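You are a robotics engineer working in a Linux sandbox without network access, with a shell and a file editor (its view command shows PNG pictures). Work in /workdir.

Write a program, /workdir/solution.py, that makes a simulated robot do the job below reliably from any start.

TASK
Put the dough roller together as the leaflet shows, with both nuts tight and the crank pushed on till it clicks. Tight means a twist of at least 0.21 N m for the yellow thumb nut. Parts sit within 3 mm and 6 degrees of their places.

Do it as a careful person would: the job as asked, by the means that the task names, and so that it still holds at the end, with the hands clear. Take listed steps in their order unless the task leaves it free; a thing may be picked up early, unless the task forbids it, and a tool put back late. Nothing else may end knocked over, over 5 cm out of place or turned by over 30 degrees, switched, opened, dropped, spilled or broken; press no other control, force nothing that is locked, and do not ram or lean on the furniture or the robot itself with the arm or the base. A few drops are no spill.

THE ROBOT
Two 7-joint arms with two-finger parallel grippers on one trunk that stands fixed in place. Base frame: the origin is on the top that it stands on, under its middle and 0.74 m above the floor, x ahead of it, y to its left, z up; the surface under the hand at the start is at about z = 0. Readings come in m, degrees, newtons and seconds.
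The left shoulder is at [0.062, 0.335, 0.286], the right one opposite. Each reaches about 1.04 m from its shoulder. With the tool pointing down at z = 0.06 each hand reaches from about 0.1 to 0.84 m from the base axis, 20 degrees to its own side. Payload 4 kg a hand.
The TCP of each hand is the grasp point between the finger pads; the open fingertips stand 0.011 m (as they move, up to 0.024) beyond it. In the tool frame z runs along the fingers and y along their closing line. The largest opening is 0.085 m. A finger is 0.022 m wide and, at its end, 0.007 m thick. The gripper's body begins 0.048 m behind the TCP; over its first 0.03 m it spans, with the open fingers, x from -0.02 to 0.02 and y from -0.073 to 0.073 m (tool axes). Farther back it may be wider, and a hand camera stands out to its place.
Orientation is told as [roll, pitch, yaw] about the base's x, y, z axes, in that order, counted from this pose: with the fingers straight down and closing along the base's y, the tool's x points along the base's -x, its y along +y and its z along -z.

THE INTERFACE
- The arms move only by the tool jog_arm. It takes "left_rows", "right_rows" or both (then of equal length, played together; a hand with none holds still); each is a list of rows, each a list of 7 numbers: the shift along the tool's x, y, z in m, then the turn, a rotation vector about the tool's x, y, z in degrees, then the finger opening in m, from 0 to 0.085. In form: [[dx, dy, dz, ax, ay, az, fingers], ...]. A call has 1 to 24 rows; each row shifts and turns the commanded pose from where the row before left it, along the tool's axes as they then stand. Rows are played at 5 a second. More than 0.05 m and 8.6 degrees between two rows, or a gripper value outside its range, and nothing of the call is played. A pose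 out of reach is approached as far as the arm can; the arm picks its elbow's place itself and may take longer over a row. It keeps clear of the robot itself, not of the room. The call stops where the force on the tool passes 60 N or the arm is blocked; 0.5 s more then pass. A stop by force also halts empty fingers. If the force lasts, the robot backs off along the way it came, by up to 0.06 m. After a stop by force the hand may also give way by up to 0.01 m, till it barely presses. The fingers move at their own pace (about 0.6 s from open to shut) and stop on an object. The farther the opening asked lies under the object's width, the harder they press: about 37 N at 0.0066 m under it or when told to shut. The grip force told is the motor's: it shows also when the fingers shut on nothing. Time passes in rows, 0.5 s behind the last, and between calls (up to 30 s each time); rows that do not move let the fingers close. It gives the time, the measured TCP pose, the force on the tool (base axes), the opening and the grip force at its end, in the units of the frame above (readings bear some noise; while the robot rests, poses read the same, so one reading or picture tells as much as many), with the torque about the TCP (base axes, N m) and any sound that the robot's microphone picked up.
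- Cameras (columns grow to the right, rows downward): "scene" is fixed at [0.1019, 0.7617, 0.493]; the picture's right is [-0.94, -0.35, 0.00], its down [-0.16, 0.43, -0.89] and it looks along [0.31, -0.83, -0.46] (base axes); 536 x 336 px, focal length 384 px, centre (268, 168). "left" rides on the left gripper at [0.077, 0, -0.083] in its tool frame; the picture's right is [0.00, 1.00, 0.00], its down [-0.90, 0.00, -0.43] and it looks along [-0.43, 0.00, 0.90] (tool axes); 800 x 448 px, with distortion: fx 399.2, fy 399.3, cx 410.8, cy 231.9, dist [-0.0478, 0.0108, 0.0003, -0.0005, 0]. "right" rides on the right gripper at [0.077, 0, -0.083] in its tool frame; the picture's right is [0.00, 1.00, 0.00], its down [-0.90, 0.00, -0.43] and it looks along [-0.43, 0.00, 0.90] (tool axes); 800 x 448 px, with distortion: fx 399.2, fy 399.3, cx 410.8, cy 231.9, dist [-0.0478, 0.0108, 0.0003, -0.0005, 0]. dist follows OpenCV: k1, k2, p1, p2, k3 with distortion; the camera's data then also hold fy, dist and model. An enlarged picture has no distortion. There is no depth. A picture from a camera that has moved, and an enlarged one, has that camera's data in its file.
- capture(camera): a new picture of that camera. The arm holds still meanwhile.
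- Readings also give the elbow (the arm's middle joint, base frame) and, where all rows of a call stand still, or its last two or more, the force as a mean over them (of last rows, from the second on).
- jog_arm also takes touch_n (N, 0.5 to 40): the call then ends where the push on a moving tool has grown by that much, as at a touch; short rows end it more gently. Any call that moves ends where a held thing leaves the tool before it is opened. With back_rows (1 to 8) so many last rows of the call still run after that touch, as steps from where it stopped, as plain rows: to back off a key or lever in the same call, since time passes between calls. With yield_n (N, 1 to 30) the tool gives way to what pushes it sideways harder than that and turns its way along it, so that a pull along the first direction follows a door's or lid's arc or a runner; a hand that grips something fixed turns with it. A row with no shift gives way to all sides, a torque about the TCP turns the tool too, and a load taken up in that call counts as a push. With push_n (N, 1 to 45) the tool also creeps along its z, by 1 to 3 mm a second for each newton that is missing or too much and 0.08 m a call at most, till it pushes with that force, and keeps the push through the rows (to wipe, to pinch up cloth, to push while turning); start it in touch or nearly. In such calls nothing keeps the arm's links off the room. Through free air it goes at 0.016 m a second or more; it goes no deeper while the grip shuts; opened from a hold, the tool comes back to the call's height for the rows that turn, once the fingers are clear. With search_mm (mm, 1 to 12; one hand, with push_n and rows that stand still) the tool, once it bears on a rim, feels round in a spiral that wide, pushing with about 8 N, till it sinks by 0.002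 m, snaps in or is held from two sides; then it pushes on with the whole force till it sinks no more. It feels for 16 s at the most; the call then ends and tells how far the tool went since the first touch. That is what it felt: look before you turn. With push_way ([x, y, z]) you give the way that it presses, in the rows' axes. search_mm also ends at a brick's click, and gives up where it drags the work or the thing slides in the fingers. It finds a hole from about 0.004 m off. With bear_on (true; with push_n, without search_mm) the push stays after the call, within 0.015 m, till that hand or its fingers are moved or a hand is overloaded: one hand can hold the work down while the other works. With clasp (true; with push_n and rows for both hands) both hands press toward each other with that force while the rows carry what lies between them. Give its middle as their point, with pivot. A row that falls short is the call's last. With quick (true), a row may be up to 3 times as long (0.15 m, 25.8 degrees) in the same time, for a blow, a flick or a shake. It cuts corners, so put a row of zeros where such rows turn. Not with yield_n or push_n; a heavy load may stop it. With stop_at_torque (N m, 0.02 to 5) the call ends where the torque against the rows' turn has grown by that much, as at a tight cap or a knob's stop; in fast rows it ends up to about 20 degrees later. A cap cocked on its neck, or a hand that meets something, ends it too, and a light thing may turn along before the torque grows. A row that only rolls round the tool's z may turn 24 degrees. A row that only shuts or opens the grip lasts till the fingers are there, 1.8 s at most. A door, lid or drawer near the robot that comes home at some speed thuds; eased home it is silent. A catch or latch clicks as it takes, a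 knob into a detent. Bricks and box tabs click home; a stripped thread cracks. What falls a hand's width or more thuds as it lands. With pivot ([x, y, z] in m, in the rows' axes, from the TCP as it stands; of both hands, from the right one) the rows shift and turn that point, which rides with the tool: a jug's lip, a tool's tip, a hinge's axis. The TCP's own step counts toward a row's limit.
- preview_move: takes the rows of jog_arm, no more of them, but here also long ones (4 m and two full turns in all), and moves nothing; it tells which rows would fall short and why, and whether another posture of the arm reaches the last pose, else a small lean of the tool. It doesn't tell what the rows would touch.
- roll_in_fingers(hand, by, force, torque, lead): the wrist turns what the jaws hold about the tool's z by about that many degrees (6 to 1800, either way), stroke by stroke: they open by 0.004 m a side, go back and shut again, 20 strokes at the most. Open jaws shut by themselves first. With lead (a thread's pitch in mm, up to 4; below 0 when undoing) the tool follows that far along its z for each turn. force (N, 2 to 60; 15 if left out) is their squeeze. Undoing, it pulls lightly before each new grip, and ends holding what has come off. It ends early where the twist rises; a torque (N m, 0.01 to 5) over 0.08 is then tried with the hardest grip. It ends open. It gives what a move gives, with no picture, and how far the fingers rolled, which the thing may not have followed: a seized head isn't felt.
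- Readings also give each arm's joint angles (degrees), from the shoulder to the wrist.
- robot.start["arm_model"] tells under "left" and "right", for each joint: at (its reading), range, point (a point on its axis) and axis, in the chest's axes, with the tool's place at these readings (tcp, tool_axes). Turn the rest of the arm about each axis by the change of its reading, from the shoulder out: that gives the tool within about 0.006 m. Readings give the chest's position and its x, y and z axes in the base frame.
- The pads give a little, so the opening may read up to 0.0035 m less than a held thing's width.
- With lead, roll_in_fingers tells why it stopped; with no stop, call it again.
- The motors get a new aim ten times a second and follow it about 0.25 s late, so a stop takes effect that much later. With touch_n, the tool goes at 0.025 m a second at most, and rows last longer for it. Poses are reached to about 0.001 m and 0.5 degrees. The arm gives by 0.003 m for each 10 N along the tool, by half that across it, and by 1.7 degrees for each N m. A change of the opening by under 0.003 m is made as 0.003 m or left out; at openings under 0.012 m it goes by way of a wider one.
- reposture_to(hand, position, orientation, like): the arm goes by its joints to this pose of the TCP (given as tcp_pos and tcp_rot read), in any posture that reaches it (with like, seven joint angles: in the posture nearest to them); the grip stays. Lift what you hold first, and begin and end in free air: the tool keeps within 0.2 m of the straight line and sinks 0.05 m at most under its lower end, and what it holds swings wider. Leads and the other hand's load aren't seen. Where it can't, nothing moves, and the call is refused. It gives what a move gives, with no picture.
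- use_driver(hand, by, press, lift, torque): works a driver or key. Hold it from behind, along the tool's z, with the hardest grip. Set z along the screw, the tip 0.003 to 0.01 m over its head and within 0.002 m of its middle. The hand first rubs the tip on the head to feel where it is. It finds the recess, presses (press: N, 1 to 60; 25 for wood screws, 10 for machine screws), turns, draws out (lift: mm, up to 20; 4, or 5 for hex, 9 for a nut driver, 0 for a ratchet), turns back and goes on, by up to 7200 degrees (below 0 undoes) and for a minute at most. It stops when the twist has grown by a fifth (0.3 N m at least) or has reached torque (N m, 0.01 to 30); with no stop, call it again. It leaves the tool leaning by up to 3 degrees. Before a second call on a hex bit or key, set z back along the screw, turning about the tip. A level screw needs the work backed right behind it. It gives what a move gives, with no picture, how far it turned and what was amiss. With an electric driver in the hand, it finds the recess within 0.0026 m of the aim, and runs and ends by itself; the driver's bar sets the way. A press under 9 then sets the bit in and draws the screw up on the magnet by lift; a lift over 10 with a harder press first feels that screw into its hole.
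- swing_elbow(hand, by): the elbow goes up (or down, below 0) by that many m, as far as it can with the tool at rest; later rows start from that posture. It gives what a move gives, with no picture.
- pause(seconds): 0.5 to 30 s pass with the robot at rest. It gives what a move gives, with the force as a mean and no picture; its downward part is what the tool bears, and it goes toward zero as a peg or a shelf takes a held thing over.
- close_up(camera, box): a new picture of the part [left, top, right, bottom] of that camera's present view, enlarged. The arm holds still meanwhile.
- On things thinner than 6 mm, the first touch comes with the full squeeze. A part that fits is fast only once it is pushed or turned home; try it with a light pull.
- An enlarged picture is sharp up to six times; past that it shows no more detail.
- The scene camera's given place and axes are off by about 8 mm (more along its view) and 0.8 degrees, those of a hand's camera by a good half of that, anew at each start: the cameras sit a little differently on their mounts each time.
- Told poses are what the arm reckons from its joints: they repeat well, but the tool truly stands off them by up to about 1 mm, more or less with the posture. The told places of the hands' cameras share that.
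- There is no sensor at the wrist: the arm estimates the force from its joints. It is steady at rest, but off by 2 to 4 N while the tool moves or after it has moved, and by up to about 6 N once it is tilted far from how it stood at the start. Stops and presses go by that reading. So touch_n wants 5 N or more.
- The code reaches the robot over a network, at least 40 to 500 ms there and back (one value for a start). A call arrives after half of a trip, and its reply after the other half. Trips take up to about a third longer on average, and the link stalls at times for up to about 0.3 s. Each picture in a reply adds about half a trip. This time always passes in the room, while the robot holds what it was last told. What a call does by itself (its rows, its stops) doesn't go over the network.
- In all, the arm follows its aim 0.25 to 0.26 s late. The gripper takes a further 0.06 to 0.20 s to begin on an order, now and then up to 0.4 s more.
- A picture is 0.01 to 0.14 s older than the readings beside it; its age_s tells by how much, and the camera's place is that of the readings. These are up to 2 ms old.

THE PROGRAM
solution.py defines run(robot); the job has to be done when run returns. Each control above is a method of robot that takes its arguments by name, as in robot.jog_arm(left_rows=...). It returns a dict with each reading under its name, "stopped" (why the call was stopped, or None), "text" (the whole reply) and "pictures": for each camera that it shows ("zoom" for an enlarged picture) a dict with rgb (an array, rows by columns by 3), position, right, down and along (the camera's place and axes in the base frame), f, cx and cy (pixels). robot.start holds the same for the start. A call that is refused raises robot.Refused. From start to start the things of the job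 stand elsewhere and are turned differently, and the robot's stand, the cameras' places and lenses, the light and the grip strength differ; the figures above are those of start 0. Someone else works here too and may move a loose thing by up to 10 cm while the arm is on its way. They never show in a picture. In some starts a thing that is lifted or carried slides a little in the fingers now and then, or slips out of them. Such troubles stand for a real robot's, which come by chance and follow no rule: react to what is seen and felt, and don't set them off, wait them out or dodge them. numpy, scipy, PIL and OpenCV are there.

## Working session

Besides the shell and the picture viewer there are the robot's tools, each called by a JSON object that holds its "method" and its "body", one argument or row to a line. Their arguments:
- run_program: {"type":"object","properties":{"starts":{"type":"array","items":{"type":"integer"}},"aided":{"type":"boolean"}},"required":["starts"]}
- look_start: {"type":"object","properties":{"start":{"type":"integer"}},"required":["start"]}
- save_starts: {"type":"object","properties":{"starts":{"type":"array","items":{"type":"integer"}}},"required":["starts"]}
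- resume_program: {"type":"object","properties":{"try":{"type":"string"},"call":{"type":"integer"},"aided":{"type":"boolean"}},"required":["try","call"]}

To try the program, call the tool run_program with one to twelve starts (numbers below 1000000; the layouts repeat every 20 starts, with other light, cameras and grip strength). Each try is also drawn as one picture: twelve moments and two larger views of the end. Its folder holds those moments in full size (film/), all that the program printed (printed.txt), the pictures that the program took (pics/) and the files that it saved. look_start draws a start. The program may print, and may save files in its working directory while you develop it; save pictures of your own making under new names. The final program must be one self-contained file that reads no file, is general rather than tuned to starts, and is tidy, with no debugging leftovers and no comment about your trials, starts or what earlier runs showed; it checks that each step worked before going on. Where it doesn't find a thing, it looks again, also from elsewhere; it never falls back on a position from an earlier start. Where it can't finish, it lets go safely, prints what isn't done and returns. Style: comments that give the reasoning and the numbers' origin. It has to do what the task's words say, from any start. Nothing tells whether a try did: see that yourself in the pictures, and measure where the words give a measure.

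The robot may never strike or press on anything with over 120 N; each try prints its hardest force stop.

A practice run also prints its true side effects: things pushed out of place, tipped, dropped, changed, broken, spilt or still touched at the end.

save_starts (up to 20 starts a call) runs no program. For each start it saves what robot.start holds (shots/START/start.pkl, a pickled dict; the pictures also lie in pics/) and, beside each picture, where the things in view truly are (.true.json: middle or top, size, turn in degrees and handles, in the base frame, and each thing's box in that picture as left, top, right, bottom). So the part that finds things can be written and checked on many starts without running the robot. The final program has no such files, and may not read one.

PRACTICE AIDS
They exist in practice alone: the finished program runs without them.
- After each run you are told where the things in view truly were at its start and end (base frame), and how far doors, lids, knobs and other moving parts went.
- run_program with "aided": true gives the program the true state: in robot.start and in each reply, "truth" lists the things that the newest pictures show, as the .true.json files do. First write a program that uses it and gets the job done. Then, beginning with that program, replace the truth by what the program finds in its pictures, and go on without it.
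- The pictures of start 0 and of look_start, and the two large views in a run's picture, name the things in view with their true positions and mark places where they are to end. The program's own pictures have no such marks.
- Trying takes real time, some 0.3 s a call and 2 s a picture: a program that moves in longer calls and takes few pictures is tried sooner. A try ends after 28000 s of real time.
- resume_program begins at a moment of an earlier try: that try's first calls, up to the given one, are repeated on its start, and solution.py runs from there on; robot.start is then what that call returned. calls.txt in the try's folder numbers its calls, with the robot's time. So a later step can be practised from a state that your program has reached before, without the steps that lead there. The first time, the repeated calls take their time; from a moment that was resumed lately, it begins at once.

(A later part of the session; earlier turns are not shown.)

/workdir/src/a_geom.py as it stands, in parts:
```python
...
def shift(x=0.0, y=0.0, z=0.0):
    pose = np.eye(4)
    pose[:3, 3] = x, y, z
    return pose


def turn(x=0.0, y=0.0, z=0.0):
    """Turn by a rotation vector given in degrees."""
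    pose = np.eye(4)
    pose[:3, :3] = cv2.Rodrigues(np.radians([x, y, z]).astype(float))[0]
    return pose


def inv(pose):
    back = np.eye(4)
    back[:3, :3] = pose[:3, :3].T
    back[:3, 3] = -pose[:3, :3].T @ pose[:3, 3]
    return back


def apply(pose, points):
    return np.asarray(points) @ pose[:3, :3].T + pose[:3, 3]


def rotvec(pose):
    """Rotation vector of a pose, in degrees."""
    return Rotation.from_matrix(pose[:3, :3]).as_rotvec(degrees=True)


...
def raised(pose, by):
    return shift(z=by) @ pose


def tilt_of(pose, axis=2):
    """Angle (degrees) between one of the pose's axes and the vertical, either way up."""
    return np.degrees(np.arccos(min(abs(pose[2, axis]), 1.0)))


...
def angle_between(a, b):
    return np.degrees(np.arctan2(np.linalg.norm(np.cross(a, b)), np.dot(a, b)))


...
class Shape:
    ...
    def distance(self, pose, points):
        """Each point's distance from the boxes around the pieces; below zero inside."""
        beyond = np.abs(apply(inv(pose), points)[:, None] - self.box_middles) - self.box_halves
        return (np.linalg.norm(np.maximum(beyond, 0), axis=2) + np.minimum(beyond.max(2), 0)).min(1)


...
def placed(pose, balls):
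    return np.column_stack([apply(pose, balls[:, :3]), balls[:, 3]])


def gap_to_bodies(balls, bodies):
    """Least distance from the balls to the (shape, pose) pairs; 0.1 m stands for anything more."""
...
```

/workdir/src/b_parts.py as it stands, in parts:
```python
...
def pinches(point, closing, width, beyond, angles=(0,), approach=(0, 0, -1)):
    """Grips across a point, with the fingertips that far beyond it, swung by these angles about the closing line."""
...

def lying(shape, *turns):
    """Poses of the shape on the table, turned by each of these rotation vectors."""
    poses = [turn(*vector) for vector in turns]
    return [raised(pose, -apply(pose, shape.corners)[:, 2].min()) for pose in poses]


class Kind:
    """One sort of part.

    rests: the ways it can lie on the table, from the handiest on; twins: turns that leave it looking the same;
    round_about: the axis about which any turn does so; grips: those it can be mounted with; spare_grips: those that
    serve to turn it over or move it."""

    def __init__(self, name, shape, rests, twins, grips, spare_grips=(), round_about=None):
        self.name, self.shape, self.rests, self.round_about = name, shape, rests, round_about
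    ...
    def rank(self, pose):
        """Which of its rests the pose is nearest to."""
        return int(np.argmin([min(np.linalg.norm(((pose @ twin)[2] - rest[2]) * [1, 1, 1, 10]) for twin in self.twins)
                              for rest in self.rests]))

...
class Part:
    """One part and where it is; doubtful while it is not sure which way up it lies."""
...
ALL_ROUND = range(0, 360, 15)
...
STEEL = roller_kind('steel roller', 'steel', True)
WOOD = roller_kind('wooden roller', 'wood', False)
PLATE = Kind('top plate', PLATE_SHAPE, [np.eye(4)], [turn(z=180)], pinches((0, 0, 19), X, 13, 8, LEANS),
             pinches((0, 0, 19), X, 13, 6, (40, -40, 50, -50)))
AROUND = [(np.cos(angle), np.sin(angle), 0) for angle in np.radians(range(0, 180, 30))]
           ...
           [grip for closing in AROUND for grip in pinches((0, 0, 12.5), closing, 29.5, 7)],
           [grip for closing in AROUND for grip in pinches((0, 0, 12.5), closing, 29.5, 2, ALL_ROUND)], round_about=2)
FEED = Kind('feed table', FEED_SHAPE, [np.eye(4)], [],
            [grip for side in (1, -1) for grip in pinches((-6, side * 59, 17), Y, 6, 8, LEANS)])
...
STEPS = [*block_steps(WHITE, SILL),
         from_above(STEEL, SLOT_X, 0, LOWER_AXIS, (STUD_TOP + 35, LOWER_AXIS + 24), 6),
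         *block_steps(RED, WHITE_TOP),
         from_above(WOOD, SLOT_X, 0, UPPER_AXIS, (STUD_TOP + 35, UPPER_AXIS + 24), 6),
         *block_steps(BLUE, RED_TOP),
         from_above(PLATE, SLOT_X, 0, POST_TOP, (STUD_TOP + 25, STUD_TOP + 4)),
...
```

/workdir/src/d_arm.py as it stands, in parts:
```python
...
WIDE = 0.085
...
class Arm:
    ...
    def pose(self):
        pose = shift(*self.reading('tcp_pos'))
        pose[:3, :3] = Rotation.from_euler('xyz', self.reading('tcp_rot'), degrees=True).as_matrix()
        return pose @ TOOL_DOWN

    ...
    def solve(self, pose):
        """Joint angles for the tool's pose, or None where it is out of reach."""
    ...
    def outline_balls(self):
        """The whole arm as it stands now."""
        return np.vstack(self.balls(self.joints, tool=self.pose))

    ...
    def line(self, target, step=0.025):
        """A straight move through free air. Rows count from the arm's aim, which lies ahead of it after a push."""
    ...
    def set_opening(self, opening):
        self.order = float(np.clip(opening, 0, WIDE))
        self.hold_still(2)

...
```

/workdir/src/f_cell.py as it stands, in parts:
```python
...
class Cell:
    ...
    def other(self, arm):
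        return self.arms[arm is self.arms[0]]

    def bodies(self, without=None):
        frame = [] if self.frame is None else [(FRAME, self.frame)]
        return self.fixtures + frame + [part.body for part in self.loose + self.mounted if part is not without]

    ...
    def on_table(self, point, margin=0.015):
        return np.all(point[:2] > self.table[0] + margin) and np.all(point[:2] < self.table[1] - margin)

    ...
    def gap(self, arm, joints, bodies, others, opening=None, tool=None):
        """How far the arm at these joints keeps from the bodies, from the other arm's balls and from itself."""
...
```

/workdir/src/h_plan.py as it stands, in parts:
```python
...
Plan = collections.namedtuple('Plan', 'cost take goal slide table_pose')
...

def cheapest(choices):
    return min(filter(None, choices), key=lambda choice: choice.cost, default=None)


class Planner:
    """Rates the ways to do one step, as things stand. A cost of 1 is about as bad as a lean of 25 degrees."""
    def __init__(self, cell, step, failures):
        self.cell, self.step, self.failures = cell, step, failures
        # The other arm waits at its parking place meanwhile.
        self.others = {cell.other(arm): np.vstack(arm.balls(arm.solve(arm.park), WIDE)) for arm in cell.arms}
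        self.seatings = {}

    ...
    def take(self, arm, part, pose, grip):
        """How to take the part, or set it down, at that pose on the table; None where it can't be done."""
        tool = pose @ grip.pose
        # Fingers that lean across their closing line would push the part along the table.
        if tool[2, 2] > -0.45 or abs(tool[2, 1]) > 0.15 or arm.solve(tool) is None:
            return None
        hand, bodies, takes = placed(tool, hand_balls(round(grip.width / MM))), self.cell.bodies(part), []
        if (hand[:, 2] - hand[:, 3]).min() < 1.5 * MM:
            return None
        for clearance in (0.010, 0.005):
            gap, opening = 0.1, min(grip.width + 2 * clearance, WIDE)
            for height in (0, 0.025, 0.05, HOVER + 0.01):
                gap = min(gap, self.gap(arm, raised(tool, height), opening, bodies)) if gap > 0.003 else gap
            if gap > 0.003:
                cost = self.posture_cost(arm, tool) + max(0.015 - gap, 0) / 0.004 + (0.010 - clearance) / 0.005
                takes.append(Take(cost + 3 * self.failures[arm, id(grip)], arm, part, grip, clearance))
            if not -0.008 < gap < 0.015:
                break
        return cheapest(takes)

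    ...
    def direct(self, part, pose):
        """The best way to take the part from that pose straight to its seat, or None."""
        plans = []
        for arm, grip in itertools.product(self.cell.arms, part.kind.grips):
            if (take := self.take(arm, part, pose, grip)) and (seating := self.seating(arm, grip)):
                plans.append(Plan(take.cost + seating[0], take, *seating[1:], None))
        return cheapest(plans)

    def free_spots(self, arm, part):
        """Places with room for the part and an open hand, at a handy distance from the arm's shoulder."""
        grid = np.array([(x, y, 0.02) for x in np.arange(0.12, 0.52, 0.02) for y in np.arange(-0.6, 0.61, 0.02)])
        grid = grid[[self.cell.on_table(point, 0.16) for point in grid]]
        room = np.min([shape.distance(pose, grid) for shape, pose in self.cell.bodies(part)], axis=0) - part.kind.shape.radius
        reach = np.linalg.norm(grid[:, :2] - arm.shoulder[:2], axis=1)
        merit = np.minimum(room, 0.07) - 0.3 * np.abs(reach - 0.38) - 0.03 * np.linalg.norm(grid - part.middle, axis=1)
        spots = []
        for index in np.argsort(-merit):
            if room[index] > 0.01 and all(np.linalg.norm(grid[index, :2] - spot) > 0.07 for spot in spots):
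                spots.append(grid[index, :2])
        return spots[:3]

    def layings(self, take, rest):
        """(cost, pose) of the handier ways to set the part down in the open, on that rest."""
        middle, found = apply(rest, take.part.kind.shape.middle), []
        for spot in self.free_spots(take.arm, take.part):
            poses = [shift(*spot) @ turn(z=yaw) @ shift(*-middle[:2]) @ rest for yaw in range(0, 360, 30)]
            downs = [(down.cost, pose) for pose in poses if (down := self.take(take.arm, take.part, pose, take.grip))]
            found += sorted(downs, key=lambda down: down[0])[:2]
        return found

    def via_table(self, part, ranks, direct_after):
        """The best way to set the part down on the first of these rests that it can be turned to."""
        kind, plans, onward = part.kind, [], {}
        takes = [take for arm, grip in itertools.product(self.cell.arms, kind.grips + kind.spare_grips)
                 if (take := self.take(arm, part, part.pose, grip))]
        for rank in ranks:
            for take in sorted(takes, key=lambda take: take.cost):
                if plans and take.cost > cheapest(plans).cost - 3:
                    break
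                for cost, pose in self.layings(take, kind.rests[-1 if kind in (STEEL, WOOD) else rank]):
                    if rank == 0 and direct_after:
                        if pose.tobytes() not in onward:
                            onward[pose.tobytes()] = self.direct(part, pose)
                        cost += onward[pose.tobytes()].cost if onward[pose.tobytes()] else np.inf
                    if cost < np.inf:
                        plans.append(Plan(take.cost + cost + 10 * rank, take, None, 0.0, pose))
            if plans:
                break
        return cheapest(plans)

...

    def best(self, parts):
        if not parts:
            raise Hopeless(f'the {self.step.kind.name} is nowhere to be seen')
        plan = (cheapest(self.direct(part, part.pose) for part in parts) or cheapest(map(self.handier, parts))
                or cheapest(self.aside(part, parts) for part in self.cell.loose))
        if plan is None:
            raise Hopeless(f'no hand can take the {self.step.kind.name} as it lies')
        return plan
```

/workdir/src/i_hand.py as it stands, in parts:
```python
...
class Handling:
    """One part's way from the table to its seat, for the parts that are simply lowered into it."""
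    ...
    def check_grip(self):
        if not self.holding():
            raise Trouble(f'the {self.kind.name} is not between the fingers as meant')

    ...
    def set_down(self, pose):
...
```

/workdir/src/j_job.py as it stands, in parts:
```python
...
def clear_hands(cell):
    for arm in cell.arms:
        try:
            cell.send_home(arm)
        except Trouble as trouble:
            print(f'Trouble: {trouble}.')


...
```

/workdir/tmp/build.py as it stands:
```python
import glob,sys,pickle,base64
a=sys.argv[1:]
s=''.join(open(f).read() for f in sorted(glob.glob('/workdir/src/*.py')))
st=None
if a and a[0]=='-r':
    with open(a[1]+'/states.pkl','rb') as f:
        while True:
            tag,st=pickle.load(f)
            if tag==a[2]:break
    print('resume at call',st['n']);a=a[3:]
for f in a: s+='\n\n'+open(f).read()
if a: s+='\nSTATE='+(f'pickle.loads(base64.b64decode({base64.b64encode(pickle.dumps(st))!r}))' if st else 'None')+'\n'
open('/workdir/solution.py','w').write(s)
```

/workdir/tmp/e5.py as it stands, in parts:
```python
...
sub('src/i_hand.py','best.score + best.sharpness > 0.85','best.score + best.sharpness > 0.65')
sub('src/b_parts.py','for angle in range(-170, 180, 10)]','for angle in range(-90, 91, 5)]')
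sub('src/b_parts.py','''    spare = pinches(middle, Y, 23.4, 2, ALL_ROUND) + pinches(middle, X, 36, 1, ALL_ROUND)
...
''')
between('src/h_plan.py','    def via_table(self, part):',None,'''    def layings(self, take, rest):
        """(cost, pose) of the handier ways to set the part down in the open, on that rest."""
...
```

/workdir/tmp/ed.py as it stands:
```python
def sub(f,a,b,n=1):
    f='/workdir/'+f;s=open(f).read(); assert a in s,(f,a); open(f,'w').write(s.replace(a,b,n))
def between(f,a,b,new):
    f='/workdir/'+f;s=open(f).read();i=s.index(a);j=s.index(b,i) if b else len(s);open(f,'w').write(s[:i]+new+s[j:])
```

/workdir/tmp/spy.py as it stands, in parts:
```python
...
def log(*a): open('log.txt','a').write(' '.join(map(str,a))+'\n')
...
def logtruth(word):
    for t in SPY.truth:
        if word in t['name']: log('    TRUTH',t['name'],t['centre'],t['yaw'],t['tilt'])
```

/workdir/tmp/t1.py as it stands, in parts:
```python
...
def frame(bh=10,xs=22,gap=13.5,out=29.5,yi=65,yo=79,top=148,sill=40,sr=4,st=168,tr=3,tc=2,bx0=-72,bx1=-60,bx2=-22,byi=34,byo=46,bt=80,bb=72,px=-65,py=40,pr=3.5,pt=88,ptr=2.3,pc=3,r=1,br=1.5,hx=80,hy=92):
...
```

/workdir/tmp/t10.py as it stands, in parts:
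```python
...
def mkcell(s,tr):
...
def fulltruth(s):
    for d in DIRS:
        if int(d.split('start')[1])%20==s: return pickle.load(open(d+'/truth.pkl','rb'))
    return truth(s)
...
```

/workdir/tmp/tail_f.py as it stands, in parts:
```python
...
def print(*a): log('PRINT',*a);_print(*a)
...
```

```bash
cd /workdir && cat > tmp/e6.py <<'EOF'
from ed import *
between('src/b_parts.py','def lying(shape, *turns):','class Kind:','''def standing(shape, pose):
    """The pose raised or lowered till the shape touches the table."""
    return raised(pose, -apply(pose, shape.corners)[:, 2].min())


def lying(shape, *turns):
    """Poses of the shape on the table, turned by each of these rotation vectors."""
    return [standing(shape, turn(*vector)) for vector in turns]


def tipped(shape, pose, axis, angle):
    """The standing pose tipped on to an edge; None unless it would rock back even from half as far again."""
    middle = shift(*apply(pose, shape.middle))
    poses = [standing(shape, middle @ turn(*axis * angle * share) @ inv(middle) @ pose) for share in (1, 1.4, 1.5)]
    return poses[0] if apply(poses[2], shape.middle)[2] >= apply(poses[1], shape.middle)[2] else None


''')
between('src/h_plan.py','    def free_spots(self, arm, part):','    def via_table(','''    def free_spots(self, arm, part):
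        """Places with room for the part and an open hand: at a handy distance from the shoulder, and at a greater
        one, where the hand can also lean back."""
        grid = np.array([(x, y, 0.02) for x in np.arange(0.12, 0.52, 0.02) for y in np.arange(-0.6, 0.61, 0.02)])
        grid = grid[[self.cell.on_table(point, 0.16) for point in grid]]
        room = np.min([shape.distance(pose, grid) for shape, pose in self.cell.bodies(part)], axis=0) - part.kind.shape.radius
        reach, spots = np.linalg.norm(grid[:, :2] - arm.shoulder[:2], axis=1), []
        for wanted in (0.38, 0.38, 0.48, 0.58, 0.58):
            merit = np.minimum(room, 0.08) - 0.3 * np.abs(reach - wanted) - 0.03 * np.linalg.norm(grid - part.middle, axis=1)
            if room.max() > 0.01:
                spots.append(grid[np.where(room > 0.01, merit, -1).argmax(), :2])
                room[np.linalg.norm(grid[:, :2] - spots[-1], axis=1) < 0.07] = 0
        return spots

    def layings(self, take, rest):
        """(cost, pose, pose once settled) of the handier ways to set the part down in the open, on that rest.

        The wrist can seldom turn a part by a full quarter turn; the last of it is left to the part's weight."""
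        arm, part, shape, found = take.arm, take.part, take.part.kind.shape, []
        rest = shift(*-apply(rest, shape.middle)[:2]) @ rest
        closing = (rest @ take.grip.pose)[:3, 1]
        tips = [(tip, pose) for tip in (0, 12, -12, 24, -24) if (pose := tipped(shape, rest, closing, tip)) is not None
                and (tip == 0 or tilt_of(pose @ take.grip.pose) < tilt_of(rest @ take.grip.pose) > 35)]
        if (arm, part) not in self.spots:
            self.spots[arm, part] = self.free_spots(arm, part)
        for spot in self.spots[arm, part]:
            places = [shift(*spot) @ turn(z=yaw) for yaw in range(0, 360, 30)]
            downs = [(down.cost + abs(tip) / 6, place @ pose, place @ rest) for place in places for tip, pose in tips
                     if (down := self.take(arm, part, place @ pose, take.grip))]
            found += sorted(downs, key=lambda down: down[0])[:2]
        return found

''')
between('src/h_plan.py','                for cost, pose in self.layings(','                    if cost < np.inf','''                for cost, pose, settled in self.layings(take, kind.rests[-1 if kind in (STEEL, WOOD) else rank]):
                    if rank == 0 and direct_after:
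                        if (key := settled.tobytes()) not in onward:
                            onward[key] = self.direct(part, settled)
                        cost += onward[key].cost if onward[key] else np.inf
''')
sub('src/h_plan.py','self.seatings = {}','self.seatings, self.spots = {}, {}')
EOF
python3 tmp/e6.py && cat > tmp/t26.py <<'EOF'
# Monte Carlo: fallen parts
from t10 import *
rng=np.random.default_rng(int(sys.argv[1]))
def settle(kind,pose):
    r=kind.rank(pose);rest=kind.rests[r]
    tw=min(kind.twins,key=lambda t:np.linalg.norm(((pose@t)[2]-rest[2])[:3]))
    up=(pose@tw)[:3,:3]@rest[2,:3];ax=np.cross(up,Z);a=angle_between(up,Z)
    if a<.1:return pose
    m=shift(*apply(pose,kind.shape.middle));return standing(kind.shape,m@turn(*ax/np.linalg.norm(ax)*a)@inv(m)@pose)
for k in range(int(sys.argv[2])):
    s=rng.integers(20);c=mkcell(s,fulltruth(s));i=rng.choice([0,1,3,4,6,7,9,10,12] if len(sys.argv)<4 else list(map(int,sys.argv[3:])));st=STEPS[i]
    for j in range(i):
        c.loose.remove([p for p in c.loose if p.kind is STEPS[j].kind][0]);c.mounted.append(Part(STEPS[j].kind,c.frame@STEPS[j].goals[0]))
    ps=[p for p in c.loose if p.kind is st.kind];part=ps[0];kind=part.kind
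    for p in ps[1:]:c.loose.remove(p)
    m=part.middle;rank=rng.integers(1,len(kind.rests))
    while True:
        rest=kind.rests[rank];part.pose=shift(*(m[:2]+rng.normal(0,.035,2)))@turn(z=rng.uniform(0,360))@shift(*-apply(rest,kind.shape.middle)[:2])@rest
        if gap_to_bodies(placed(part.pose,kind.balls),c.bodies(part)+c.walls)>.001 and c.on_table(part.middle):break
    o=f'{s} {kind.name[:4]} r{rank} {part.middle[:2].round(2)}:';F=collections.Counter();t0=time.time()
    for n in range(7):
        try:p=Planner(c,st,F).best([part])
        except Trouble: o+=' NONE';break
        if p.goal is not None:o+=' ok';break
        q=p.take.part;F[q.kind]+=1;q.pose=settle(q.kind,p.table_pose)
        o+=f' {"" if q is part else q.kind.name[:4]}{p.take.arm.name[0]}>{q.kind.rank(q.pose)}({p.cost:.0f})'
    else:o+=' LOOP'
    print(o,round(time.time()-t0),flush=True)
EOF
(timeout 500 python3 tmp/t26.py 1 25 > tmp/o1 2>&1 & timeout 500 python3 tmp/t26.py 2 25 > tmp/o2 2>&1; wait); cat tmp/o1 tmp/o2
```

```text
9 blue r3 [0.44 0.15]: l>1(22) l>0(12) ok 3
19 blue r2 [ 0.18 -0.  ]: r>0(11) ok 3
16 red  r1 [0.17 0.26]: l>0(9) ok 2
15 red  r1 [ 0.04 -0.17]: l>1(2) l>0(9) ok 2
1 red  r1 [0.12 0.12]: r>0(10) ok 2
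9 red  r2 [0.15 0.4 ]: l>2(4) l>2(5) l>0(15) ok 6
8 blue r1 [0.5  0.35]: ok 0
2 thum r2 [0.21 0.03]: r>1(23) r>1(7) r>1(12) r>1(17) r>1(22) r>1(27) r>1(32) LOOP 5
7 whit r2 [0.38 0.15]: l>0(14) ok 4
12 whit r3 [0.26 0.12]: r>2(29) r>2(7) r>0(15) ok 6
7 whit r2 [0.1  0.12]: r>2(1) l>0(10) ok 6
1 red  r1 [0.07 0.22]: r>0(10) ok 0
5 thum r1 [ 0.25 -0.35]: l>1(1) l>1(5) l>1(10) l>1(15) l>1(20) l>1(25) l>1(30) LOOP 9
16 thum r2 [ 0.35 -0.01]: NONE 0
6 cran r1 [ 0.45 -0.12]: ok 0
9 thum r1 [ 0.17 -0.15]: l>1(0) l>0(10) ok 5
18 red  r1 [0.52 0.33]: l>0(12) ok 1
6 whit r3 [0.17 0.26]: r>3(1) r>1(18) r>1(11) r>1(15) r>1(20) r>1(25) r>1(30) LOOP 21
16 whit r3 [0.51 0.07]: l>2(31) l>2(6) l>0(12) ok 7
12 red  r2 [0.15 0.37]: l>0(8) ok 1
8 whit r3 [0.5  0.06]: r>1(19) r>0(13) ok 3
6 blue r1 [ 0.23 -0.12]: r>0(10) ok 5
16 thum r2 [ 0.2  -0.15]: r>1(20) r>1(5) l>0(10) ok 6
17 red  r2 [0.05 0.46]: l>0(8) ok 1
15 whit r2 [0.26 0.35]: r>2(4) l>0(12) ok 3
16 red  r1 [0.18 0.15]: r>0(11) ok 1
5 thum r2 [ 0.23 -0.38]: l>2(1) l>2(5) r>1(20) r>1(17) r>0(12) ok 9
4 blue r1 [ 0.42 -0.24]: r>0(11) ok 2
11 cran r1 [ 0.46 -0.43]: r>1(0) r>1(5) r>1(10) r>1(15) r>1(20) r>1(25) r>1(30) LOOP 12
8 red  r1 [ 0.18 -0.38]: r>1(3) r>0(11) ok 2
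13 cran r1 [ 0.4  -0.14]: ok 0
4 blue r2 [0.06 0.12]: l>0(10) ok 4
13 blue r3 [0.24 0.4 ]: r>2(28) r>0(12) ok 4
9 red  r2 [ 0.33 -0.03]: l>0(16) ok 1
10 blue r3 [0.27 0.31]: r>3(2) l>2(28) l>2(10) l>0(9) ok 9
1 thum r2 [ 0.45 -0.11]: l>1(20) r>0(8) ok 4
6 blue r1 [0.18 0.42]: r>0(9) ok 3
6 thum r1 [0.48 0.25]: r>0(9) ok 6
7 thum r1 [ 0.11 -0.2 ]: l>0(8) ok 3
15 blue r1 [ 0.48 -0.33]: r>1(0) r>0(11) ok 3
2 red  r1 [0.21 0.35]: r>1(3) l>0(9) ok 3
8 cran r1 [ 0.56 -0.33]: r>1(1) r>1(5) r>1(10) r>1(15) r>1(20) r>1(25) r>1(30) LOOP 10
3 blue r2 [0.14 0.37]: NONE 0
19 whit r1 [0.22 0.18]: r>0(12) ok 3
1 whit r1 [0.06 0.12]: r>0(10) ok 2
5 thum r1 [ 0.28 -0.44]: l>0(9) ok 3
4 whit r3 [0.13 0.27]: l>1(18) l>1(8) l>1(11) l>0(12) ok 5
7 thum r1 [ 0.11 -0.25]: l>0(11) ok 2
5 blue r1 [ 0.13 -0.03]: l>0(11) ok 3
5 thum r1 [ 0.26 -0.35]: r>0(8) ok 4
```

```bash
cd /workdir && cat > tmp/e7.py <<'EOF'
from ed import *
between('src/h_plan.py','    def layings(self, take, rest):','    def best(self, parts):','''    def layings(self, take, rest):
        """(cost, pose, pose once settled) of the ways to set the part down in the open, on that rest.

        The wrist can seldom turn a part by a full quarter turn; the last of it is left to the part's weight."""
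        arm, part, shape = take.arm, take.part, take.part.kind.shape
        rest = shift(*-apply(rest, shape.middle)[:2]) @ rest
        tool = rest @ take.grip.pose
        tips = [(tip, pose) for tip in (0, 12, -12, 24, -24) if (pose := tipped(shape, rest, tool[:3, 1], tip)) is not None
                and (tip == 0 or tilt_of(pose @ take.grip.pose) < tilt_of(tool) > 35)]
        places = [shift(*spot) @ turn(z=yaw) for spot in self.free_spots(arm, part) for yaw in range(0, 360, 30)]
        return [(down.cost + abs(tip) / 6, place @ pose, place @ rest) for place in places for tip, pose in tips
                if (down := self.take(arm, part, place @ pose, take.grip))]

    def onward(self, part, pose):
        """Roughly what it will cost to go on from that pose: to the seat, or by a turn to a better rest."""
        kind, key = part.kind, (part, pose.tobytes())
        if key not in self.onwards:
            if kind in (STEEL, WOOD) or kind.rank(pose) == 0:
                costs = [plan.cost for plan in [self.direct(part, pose)] if plan]
            else:
                turns = [(grip, rest @ grip.pose) for grip in kind.spare_grips for rest in kind.rests[:kind.rank(pose)]]
                costs = [10 + take.cost + (tilt_of(tool) / 25) ** 2 for grip, tool in turns if points_down(tool)
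                         for arm in self.cell.arms if (take := self.take(arm, part, pose, grip))]
            self.onwards[key] = min(costs, default=np.inf)
        return self.onwards[key]

    def via_table(self, part, ranks):
        """The best way to set the part down on the first of these rests that it can be turned to."""
        kind, plans = part.kind, []
        takes = [take for arm, grip in itertools.product(self.cell.arms, kind.grips + kind.spare_grips)
                 if (take := self.take(arm, part, part.pose, grip))]
        for rank in ranks:
            for take in sorted(takes, key=lambda take: take.cost):
                if plans and take.cost > cheapest(plans).take.cost + 3:
                    break
                layings = self.layings(take, kind.rests[-1 if kind in (STEEL, WOOD) else rank])
                for cost, pose, settled in sorted(layings, key=lambda laying: laying[0])[:20]:
                    if kind is self.step.kind:
                        cost += self.onward(part, settled)
                    if cost < np.inf:
                        plans.append(Plan(take.cost + cost, take, None, 0.0, pose))
            if plans:
                break
        return cheapest(plans)

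    def handier(self, part):
        """Set it down where it can be taken to its seat, or at least turn it to a better rest."""
        return self.via_table(part, range(max(part.kind.rank(part.pose), 1)))

    def aside(self, part, wanted):
        """Make room: move a wanted part, or one beside it, into the open as it lies."""
        distance = min(gap_to_bodies(placed(part.pose, part.kind.balls), [other.body]) for other in wanted)
        if distance < 0.06 and (plan := self.via_table(part, [part.kind.rank(part.pose)])):
            return plan._replace(cost=plan.take.cost + max(distance, 0) / 0.01 + 5 * self.failures[part.kind])
        return None

''')
sub('src/h_plan.py','self.seatings, self.spots = {}, {}','self.seatings, self.onwards = {}, {}')
sub('src/h_plan.py','''        # Fingers that lean across their closing line would push the part along the table.
        if tool[2, 2] > -0.45 or abs(tool[2, 1]) > 0.15 or arm.solve(tool) is None:''','''        if not points_down(tool) or arm.solve(tool) is None:''')
sub('src/h_plan.py','''def cheapest(choices):''','''def points_down(tool):
    """Whether the hand can work on the table so. Its closing line must be about level, or it would push things away."""
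    return tool[2, 2] < -0.45 and abs(tool[2, 1]) < 0.15


def cheapest(choices):''')
EOF
python3 tmp/e7.py; (timeout 550 python3 tmp/t26.py 1 25 > tmp/o1 2>&1 & timeout 550 python3 tmp/t26.py 2 25 > tmp/o2 2>&1; wait); cat tmp/o1 tmp/o2 | awk '{printf "%s | ", $0} NR%2==0{print ""}'
```

```text
9 blue r3 [0.44 0.15]: l>1(29) ok 3 | 19 blue r2 [ 0.18 -0.  ]: r>0(11) ok 3 | 
16 red  r1 [0.17 0.26]: r>0(12) ok 1 | 15 red  r1 [ 0.04 -0.17]: l>1(2) l>0(9) ok 6 | 
1 red  r1 [0.12 0.12]: r>0(10) ok 2 | 9 red  r2 [0.15 0.4 ]: l>2(4) l>0(9) ok 3 | 
8 blue r1 [0.5  0.35]: ok 0 | 2 thum r2 [0.21 0.03]: NONE 6 | 
7 whit r2 [0.38 0.15]: l>0(14) ok 4 | 12 whit r3 [0.26 0.12]: r>2(26) l>0(10) ok 8 | 
7 whit r2 [0.1  0.12]: r>2(1) r>0(10) ok 11 | 1 red  r1 [0.07 0.22]: r>0(10) ok 0 | 
5 thum r1 [ 0.25 -0.35]: l>1(1) r>0(8) ok 8 | 16 thum r2 [ 0.35 -0.01]: NONE 0 | 
6 cran r1 [ 0.45 -0.12]: ok 0 | 9 thum r1 [ 0.17 -0.15]: l>1(0) l>0(9) ok 8 | 
18 red  r1 [0.52 0.33]: l>0(12) ok 1 | 6 whit r3 [0.17 0.26]: r>3(1) l>1(25) l>0(11) ok 8 | 
16 whit r3 [0.51 0.07]: l>2(29) l>0(10) ok 8 | 12 red  r2 [0.15 0.37]: l>0(8) ok 1 | 
8 whit r3 [0.5  0.06]: l>1(28) r>0(10) ok 9 | 6 blue r1 [ 0.23 -0.12]: r>0(10) ok 4 | 
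16 thum r2 [ 0.2  -0.15]: l>1(29) r>0(10) ok 4 | 17 red  r2 [0.05 0.46]: l>0(8) ok 2 | 
15 whit r2 [0.26 0.35]: r>2(4) l>0(10) ok 8 | 16 red  r1 [0.18 0.15]: r>0(11) ok 1 | 
5 thum r2 [ 0.23 -0.38]: NONE 2 | 4 blue r1 [ 0.42 -0.24]: r>0(11) ok 2 | 
11 cran r1 [ 0.46 -0.43]: NONE 2 | 8 red  r1 [ 0.18 -0.38]: r>1(3) ok 2 | 
13 cran r1 [ 0.4  -0.14]: ok 0 | 4 blue r2 [0.06 0.12]: l>0(10) ok 4 | 
13 blue r3 [0.24 0.4 ]: l>2(26) l>0(10) ok 5 | 9 red  r2 [ 0.33 -0.03]: l>0(16) ok 1 | 
10 blue r3 [0.27 0.31]: r>3(2) l>2(25) r>0(9) ok 11 | 1 thum r2 [ 0.45 -0.11]: l>1(27) r>0(8) ok 6 | 
6 blue r1 [0.18 0.42]: r>0(9) ok 4 | 6 thum r1 [0.48 0.25]: r>0(9) ok 7 | 
7 thum r1 [ 0.11 -0.2 ]: l>0(8) ok 4 | 15 blue r1 [ 0.48 -0.33]: r>1(0) ok 3 | 
2 red  r1 [0.21 0.35]: r>1(3) r>0(9) ok 8 | 8 cran r1 [ 0.56 -0.33]: NONE 2 | 
3 blue r2 [0.14 0.37]: NONE 0 | 19 whit r1 [0.22 0.18]: r>0(12) ok 3 | 
1 whit r1 [0.06 0.12]: r>0(10) ok 3 | 5 thum r1 [ 0.28 -0.44]: l>0(9) ok 4 | 
4 whit r3 [0.13 0.27]: l>1(26) l>0(11) ok 4 | 7 thum r1 [ 0.11 -0.25]: l>0(11) ok 2 | 
5 blue r1 [ 0.13 -0.03]: l>0(11) ok 2 | 5 thum r1 [ 0.26 -0.35]: r>0(8) ok 5 | 
```

```bash
cd /workdir && cat > tmp/t27.py <<'EOF'
from t10 import *
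for s,xy in ((5,(.23,-.38)),(2,(.21,.03))):
    c=mkcell(s,fulltruth(s));i=9;st=STEPS[i]
    for j in range(i):
        c.loose.remove([p for p in c.loose if p.kind is STEPS[j].kind][0]);c.mounted.append(Part(STEPS[j].kind,c.frame@STEPS[j].goals[0]))
    ps=[p for p in c.loose if p.kind is st.kind];part=ps[0];kind=part.kind;c.loose.remove(ps[1])
    part.pose=shift(*xy)@turn(z=17)@kind.rests[2]
    pl=Planner(c,st,collections.Counter())
    takes=sorted([t for arm,g in itertools.product(c.arms,kind.grips+kind.spare_grips) if (t:=pl.take(arm,part,part.pose,g))],key=lambda t:t.cost)
    print(s,kind.rank(part.pose),[(t.arm.name[0],round(t.cost,1),round(tilt_of(part.pose@t.grip.pose))) for t in takes][:12])
    for r in (1,2):
      for t in takes[:3]:
        L=sorted(pl.layings(t,kind.rests[r]),key=lambda l:l[0]);print(r,len(L),[(round(l[0],1),kind.rank(l[2]),round(pl.onward(part,l[2]),1)) for l in L[:5]])
EOF
python3 tmp/t27.py | sed 's/np.float64//g'
```

```text
5 2 [('l', (1.1), 15), ('r', (2.5), 15)]
1 0 []
1 0 []
2 23 [((0.8), 2, inf), ((0.8), 2, inf), ((0.8), 2, inf), ((0.8), 2, inf), ((0.8), 2, inf)]
2 43 [((0.7), 2, inf), ((0.7), 2, inf), ((0.7), 2, inf), ((0.7), 2, inf), ((0.7), 2, inf)]
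2 2 [('r', (2.3), 0), ('r', (2.3), 15), ('l', (2.7), 0), ('l', (2.7), 15), ('r', (2.7), 15), ('r', (2.7), 15), ('r', (2.9), 15), ('l', (3.4), 15), ('l', (3.8), 0), ('r', (4.3), 0)]
1 0 []
1 0 []
1 0 []
2 31 [((0.4), 2, inf), ((0.4), 2, inf), ((0.4), 2, inf), ((0.4), 2, inf), ((0.4), 2, inf)]
2 31 [((0.7), 2, inf), ((0.7), 2, inf), ((0.7), 2, inf), ((0.7), 2, inf), ((0.7), 2, inf)]
2 40 [((0.4), 2, inf), ((0.4), 2, inf), ((0.4), 2, inf), ((0.4), 2, inf), ((0.4), 2, inf)]
```

```bash
cd /workdir && cat > tmp/e8.py <<'EOF'
from ed import *
sub('src/b_parts.py','''           [grip for closing in AROUND for grip in pinches((0, 0, 12.5), closing, 29.5, 2, ALL_ROUND)], round_about=2)''',
'''           [grip for closing in AROUND for z in (12.5, 9) for grip in pinches((0, 0, z), closing, 29.5, 2, ALL_ROUND)],
           round_about=2)''')
EOF
python3 tmp/e8.py; (timeout 550 python3 tmp/t26.py 3 14 9 10 > tmp/o1 2>&1 & timeout 550 python3 tmp/t26.py 4 14 9 10 > tmp/o2 2>&1; wait); cat tmp/o1 tmp/o2 | awk '{printf "%s | ", $0} NR%2==0{print ""}'
```

```text
16 thum r1 [ 0.15 -0.16]: r>0(8) ok 7 | 4 thum r1 [ 0.23 -0.32]: l>1(1) l>0(8) ok 12 | 
0 thum r1 [ 0.48 -0.5 ]: r>0(9) ok 3 | 7 thum r2 [-0.02 -0.2 ]: l>2(1) l>1(25) r>0(9) ok 18 | 
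13 thum r2 [ 0.39 -0.14]: cranr>0(1) l>1(25) l>0(8) ok 39 | 5 thum r1 [ 0.24 -0.32]: l>1(1) r>0(8) ok 14 | 
3 thum r1 [ 0.32 -0.07]: l>0(9) ok 3 | 0 thum r2 [ 0.5  -0.22]: r>2(0) r>1(25) l>0(9) ok 30 | 
9 thum r1 [0.44 0.09]: feedr>0(1) l>0(10) ok 6 | 14 thum r2 [ 0.34 -0.39]: r>1(28) l>0(8) ok 8 | 
13 thum r2 [ 0.26 -0.26]: l>1(25) l>0(8) ok 9 | 9 thum r2 [0.44 0.15]: r>1(29) l>0(11) ok 8 | 
19 thum r2 [ 0.58 -0.32]: r>2(1) r>1(25) l>0(9) ok 27 | 19 thum r1 [ 0.55 -0.32]: l>0(9) ok 6 | 
14 thum r2 [ 0.4  -0.42]: r>1(30) l>0(8) ok 9 | 10 thum r1 [ 0.4  -0.33]: r>0(11) ok 1 | 
4 thum r1 [ 0.29 -0.17]: r>0(9) ok 3 | 18 thum r2 [0.13 0.01]: r>2(1) l>1(25) r>0(9) ok 24 | 
8 thum r1 [ 0.44 -0.08]: r>1(1) r>0(8) ok 13 | 13 thum r2 [ 0.35 -0.16]: l>1(25) l>0(8) ok 12 | 
3 thum r2 [ 0.23 -0.  ]: NONE 0 | 12 thum r2 [ 0.35 -0.35]: r>2(1) r>1(25) l>0(9) ok 29 | 
7 thum r2 [-0.02 -0.19]: r>1(26) l>0(8) ok 6 | 13 thum r1 [ 0.25 -0.25]: r>0(8) ok 4 | 
2 thum r1 [ 0.15 -0.22]: l>0(11) ok 1 | 7 thum r2 [-0.04 -0.23]: r>1(25) l>0(8) ok 6 | 
6 thum r1 [ 0.53 -0.01]: l>0(13) ok 4 | 19 thum r1 [ 0.28 -0.07]: l>1(2) l>0(8) ok 10 | 
```

```bash
cd /workdir && cat > tmp/tail_d.py <<'EOF'
import random
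DROP={'todo':True}
_pick=Handling.pick
def pick(self):
    _pick(self)
    if DROP['todo'] and self.plan.goal is not None:
        DROP['todo']=False;a=self.arm;big=self.kind in(STEEL,WOOD,PLATE,FEED)
        rnd=random.Random(int(a.pose[0,3]*1e6)+SPY.n)
        for _ in range(20):
            k=6 if big else 35
            T=raised(a.pose,rnd.uniform(-.02,0))@turn(rnd.uniform(-k,k),rnd.uniform(-k,k),rnd.uniform(-k,k))
            j=a.solve(T)
            if j is not None and self.cell.gap(a,j,self.cell.bodies(),self.cell.other(a).outline_balls())>.01:
                back=a.pose;a.line(T);a.set_opening(self.grip.width+.012);a.set_opening(0);break
        log('DROP',self.kind.name);self.check_grip()
Handling.pick=pick
def carry_out(self):
    self.pick()
    if self.plan.goal is None:
        self.set_down(self.plan.table_pose);return False
    log('GOT',self.kind.name,'held err',(self.arm.held@self.grip.pose)[:3,3]*1000,rotvec(self.arm.held@self.grip.pose))
    self.set_down(self.part.pose);return True
Handling.carry_out=carry_out
_mount2=mount
def mount(survey,step):
    DROP['todo']=True
    try:_mount2(survey,step)
    except Trouble as t:
        print('FAILED',step.kind.name,t);logtruth(step.kind.name[:4])
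        for a in survey.cell.arms:
            if a.load: a.set_opening(WIDE);a.load=None
        clear_hands(survey.cell)
STEPS[:]=[STEPS[i] for i in (0,1,3,4,6,7,9,10,11,8,12,5,2)]
EOF
python3 tmp/build.py tmp/spy.py tmp/tail_f.py tmp/tail_d.py
```

```text
(no output)
```

{"method": "run_program", "body": {
  "starts": [104,105,106],
  "aided": true
}}

```text
start 104: the program ran to its end; ended at 4803 s after 2141 calls; force stops 0; side effects: none; picture: runs/021_start104/film.png
truly, at the start (base frame, m): white bearing block middle [0.161, 0.273, 0.013], turned -22.0 degrees; white bearing block middle [0.167, 0.196, 0.013], turned 174.0 degrees; red bearing block middle [0.565, 0.357, 0.021], turned -34.0 degrees; red bearing block middle [0.128, 0.056, 0.021], turned -76.0 degrees; blue bearing block middle [0.116, 0.171, 0.015], turned 104.0 degrees; blue bearing block middle [0.431, -0.229, 0.015], turned 81.0 degrees; steel roller middle [0.334, 0.36, 0.034], turned 8.0 degrees; wooden roller middle [0.412, 0.385, 0.034], turned 7.0 degrees; top plate middle [0.345, -0.104, 0.015], turned -105.0 degrees; feed table middle [0.463, -0.033, 0.013], turned -86.0 degrees; crank middle [0.539, -0.236, 0.012], turned 0.0 degrees; yellow thumb nut middle [0.296, -0.316, 0.009], turned 70.0 degrees; yellow thumb nut middle [0.233, -0.181, 0.009], turned 12.0 degrees; dough roller frame middle [0.315, 0.11, 0.084], turned -90.0 degrees; leaflet middle [0.639, 0.041, 0.133], turned -91.0 degrees; roller rest middle [0.372, 0.38, 0.018], turned -83.0 degrees
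truly, at the end (base frame, m): 
ouble: no clear way for the right hand.
Trouble: no clear way for the right hand.
Trouble: no clear way for the right hand.
Trouble: no clear way for the right hand.
Trouble: no clear way for the right hand.
Trouble: no clear way for the right hand.
Trouble: no clear way for the right hand.
Trouble: no clear way for the right hand.
Trouble: no clear way for the right hand.
Trouble: no clear way for the right hand.
Trouble: no clear way for the right hand.
Trouble: no clear way for the right hand.
Trouble: no clear way for the right hand.
FAILED white block the white block could not be mounted
Trouble: no clear way for the right hand.
Trouble: no clear way for the right hand.
Trouble: the red block is not between the fingers as meant.
Trouble: the red block is not between the fingers as meant.
Trouble: reposture_to was refused: it found no way there; nothing moved.
Trouble: reposture_to was refused: it found no way there; nothing moved.
Trouble: reposture_to was refused: it found no way there; nothing moved.
Trouble: reposture_to was refused: it found no way there; nothing moved.
Trouble: the left hand stopped short: stopped in row 5 (left hand): the held thing left the tool; the commanded pose is now the measured one.
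Trouble: the blue block is not between the fingers as meant.
Trouble: the blue block is not between the fingers as meant.
Trouble: reposture_to was refused: it found no way there; nothing moved.
Trouble: no clear way for the right hand.
Trouble: the thumb nut is not between the fingers as meant.
Trouble: the thumb nut is not between the fingers as meant.
Trouble: no clear way for the right hand.
Trouble: no clear way for the right hand.
Trouble: no clear way for the right hand.
Trouble: no clear way for the right hand.
Trouble: no clear way for the right hand.
Trouble: no clear way for the right hand.
Trouble: no clear way for the right hand.
Trouble: no clear way for the right hand.
Trouble: no clear way for the right hand.
Trouble: no clear way for the right hand.
Trouble: no clear way for the right hand.
FAILED thumb nut the thumb nut could not be mounted
Trouble: the feed table is not between the fingers as meant.
Trouble: the top plate is not between the fingers as meant.
Trouble: the crank is not between the fingers as meant.
Trouble: the fingers met something beside the crank.
Trouble: the wooden roller is not between the fingers as meant.
Trouble: the steel roller is not between the fingers as meant.
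The dough roller is put together.

start 105: the program ran to its end; ended at 1941 s after 901 calls; force stops 0; side effects: none; picture: runs/021_start105/film.png
truly, at the start (base frame, m): white bearing block middle [0.195, 0.19, 0.013], turned 43.0 degrees; white bearing block middle [0.136, -0.178, 0.013], turned 166.0 degrees; red bearing block middle [0.443, 0.104, 0.021], turned -101.0 degrees; red bearing block middle [0.202, -0.103, 0.021], turned -18.0 degrees; blue bearing block middle [0.233, 0.241, 0.015], turned -76.0 degrees; blue bearing block middle [0.111, -0.059, 0.015], turned -46.0 degrees; steel roller middle [0.342, 0.255, 0.034], turned 19.0 degrees; wooden roller middle [0.414, 0.294, 0.034], turned 19.0 degrees; top plate middle [0.321, -0.214, 0.015], turned 92.0 degrees; feed table middle [0.441, -0.164, 0.013], turned -98.0 degrees; crank middle [0.551, -0.246, 0.012], turned -23.0 degrees; yellow thumb nut middle [0.246, -0.334, 0.009], turned 103.0 degrees; yellow thumb nut middle [0.24, -0.407, 0.009], turned 65.0 degrees; dough roller frame middle [0.315, 0.01, 0.084], turned -90.0 degrees; leaflet middle [0.637, 0.109, 0.133], turned -92.0 degrees; roller rest middle [0.376, 0.282, 0.018], turned -72.0 degrees
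truly, at the end (base frame, m): white bearing block middle [0.219, 0.209, 0.012], turned 105.0 degrees; white bearing block middle [0.069, -0.195, 0.013], turned 154.0 degrees; red bearing block middle [0.178, -0.233, 0.021], turned -90.0 degrees; red bearing block middle [0.172, -0.03, 0.018], turned -77.0 degrees; blue bearing block middle [0.233, 0.241, 0.015], turned -76.0 degrees; blue bearing block middle [-0.06, -0.068, 0.015], turned -161.0 degrees; steel roller middle [0.343, 0.258, 0.034], turned 18.0 degrees; wooden roller middle [0.415, 0.293, 0.034], turned 18.0 degrees; top plate middle [0.317, -0.216, 0.015], turned 89.0 degrees; feed table middle [0.443, -0.163, 0.013], turned -97.0 degrees; crank middle [0.657, -0.173, 0.012], turned -101.0 degrees; yellow thumb nut middle [0.431, 0.45, 0.009], turned -78.0 degrees; yellow thumb nut middle [0.141, -0.143, 0.009], turned 89.0 degrees; roller rest middle [0.377, 0.282, 0.018], turned -72.0 degrees
Trouble: the white block is not between the fingers as meant.
Trouble: the white block is not between the fingers as meant.
Trouble: no clear way for the left hand.
Trouble: the red block is not between the fingers as meant.
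Trouble: the red block lies otherwise than it seemed.
Trouble: the red block is not between the fingers as meant.
Trouble: reposture_to was refused: it found no way there; nothing moved.
Trouble: reposture_to was refused: it found no way there; nothing moved.
Trouble: no clear way for the right hand.
Trouble: no clear way for the right hand.
Trouble: no clear way for the right hand.
Trouble: no clear way for the right hand.
Trouble: the blue block is not between the fingers as meant.
Trouble: no clear way for the right hand.
Trouble: no clear way for the right hand.
Trouble: no clear way for the right hand.
Trouble: no clear way for the right hand.
Trouble: no clear way for the right hand.
Trouble: no clear way for the right hand.
Trouble: no clear way for the right hand.
Trouble: no clear way for the right hand.
Trouble: no clear way for the right hand.
Trouble: no clear way for the right hand.
Trouble: no clear way for the right hand.
FAILED blue block the blue block could not be mounted
Trouble: no clear way for the right hand.
Trouble: no clear way for the right hand.
Trouble: no clear way for the right hand.
Trouble: no clear way for the right hand.
Trouble: no clear way for the right hand.
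Trouble: no clear way for the right hand.
Trouble: no clear way for the right hand.
Trouble: no clear way for the right hand.
Trouble: no clear way for the right hand.
Trouble: no clear way for the right hand.
Trouble: no clear way for the right hand.
Trouble: no clear way for the right hand.
FAILED blue block the blue block could not be mounted
Trouble: the thumb nut is not between the fingers as meant.
Trouble: the thumb nut is not between the fingers as meant.
Trouble: the feed table is not between the fingers as meant.
Trouble: the top plate is not between the fingers as meant.
Trouble: the crank is not between the fingers as meant.
FAILED crank no hand can take the crank as it lies
Trouble: the wooden roller is not between the fingers as meant.
Trouble: the steel roller is not between the fingers as meant.
Trouble: the steel roller lies otherwise than it seemed.
The dough roller is put together.

start 106: the program ran to its end; ended at 2043 s after 958 calls; force stops 0; side effects: none; picture: runs/021_start106/film.png
truly, at the start (base frame, m): white bearing block middle [0.196, 0.257, 0.013], turned -141.0 degrees; white bearing block middle [0.116, 0.002, 0.013], turned -173.0 degrees; red bearing block middle [0.489, 0.313, 0.021], turned 164.0 degrees; red bearing block middle [0.076, -0.218, 0.021], turned -20.0 degrees; blue bearing block middle [0.148, 0.472, 0.015], turned -61.0 degrees; blue bearing block middle [0.19, -0.133, 0.015], turned -155.0 degrees; steel roller middle [0.311, 0.406, 0.034], turned 12.0 degrees; wooden roller middle [0.387, 0.437, 0.034], turned 12.0 degrees; top plate middle [0.359, -0.09, 0.015], turned -110.0 degrees; feed table middle [0.329, -0.28, 0.013], turned -87.0 degrees; crank middle [0.474,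 -0.145, 0.012], turned -1.0 degrees; yellow thumb nut middle [0.502, -0.034, 0.009], turned 150.0 degrees; yellow thumb nut middle [0.447, 0.164, 0.009], turned 117.0 degrees; roller rest middle [0.348, 0.429, 0.018], turned -78.0 degrees; dough roller frame middle [0.315, 0.16, 0.084], turned -90.0 degrees; leaflet middle [0.653, 0.14, 0.133], turned -90.0 degrees
truly, at the end (base frame, m): white bearing block middle [0.22, 0.262, 0.013], turned -143.0 degrees; white bearing block middle [0.164, -0.02, 0.013], turned 0.0 degrees; red bearing block middle [0.501, 0.58, 0.021], turned -30.0 degrees; red bearing block middle [0.061, -0.087, 0.012], turned -63.0 degrees; blue bearing block middle [0.154, 0.454, 0.018], turned -27.0 degrees; blue bearing block middle [0.483, 0.064, 0.015], turned -120.0 degrees; steel roller middle [0.305, 0.405, 0.037], turned 21.0 degrees; wooden roller middle [0.387, 0.437, 0.034], turned 12.0 degrees; top plate middle [0.361, -0.093, 0.015], turned -116.0 degrees; feed table middle [0.33, -0.288, 0.013], turned -87.0 degrees; crank middle [0.474, -0.145, 0.012], turned -1.0 degrees; yellow thumb nut middle [0.503, -0.034, 0.009], turned 150.0 degrees; yellow thumb nut middle [0.382, 0.305, 0.009], turned -48.0 degrees; roller rest middle [0.348, 0.428, 0.018], turned -78.0 degrees
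Trouble: no clear way for the right hand.
Trouble: the white block is not between the fingers as meant.
Trouble: the white block is not between the fingers as meant.
Trouble: the red block is not between the fingers as meant.
Trouble: the red block is not between the fingers as meant.
Trouble: the blue block is not between the fingers as meant.
Trouble: the blue block is not between the fingers as meant.
Trouble: reposture_to was refused: it found no way there; nothing moved.
Trouble: reposture_to was refused: it found no way there; nothing moved.
Trouble: reposture_to was refused: it found no way there; nothing moved.
Trouble: the thumb nut is not between the fingers as meant.
Trouble: the thumb nut is not between the fingers as meant.
Trouble: the feed table is not between the fingers as meant.
Trouble: the top plate is not between the fingers as meant.
Trouble: the crank is not between the fingers as meant.
FAILED crank the crank is nowhere to be seen
Trouble: the wooden roller is not between the fingers as meant.
Trouble: the steel roller is not between the fingers as meant.
The dough roller is put together.
```

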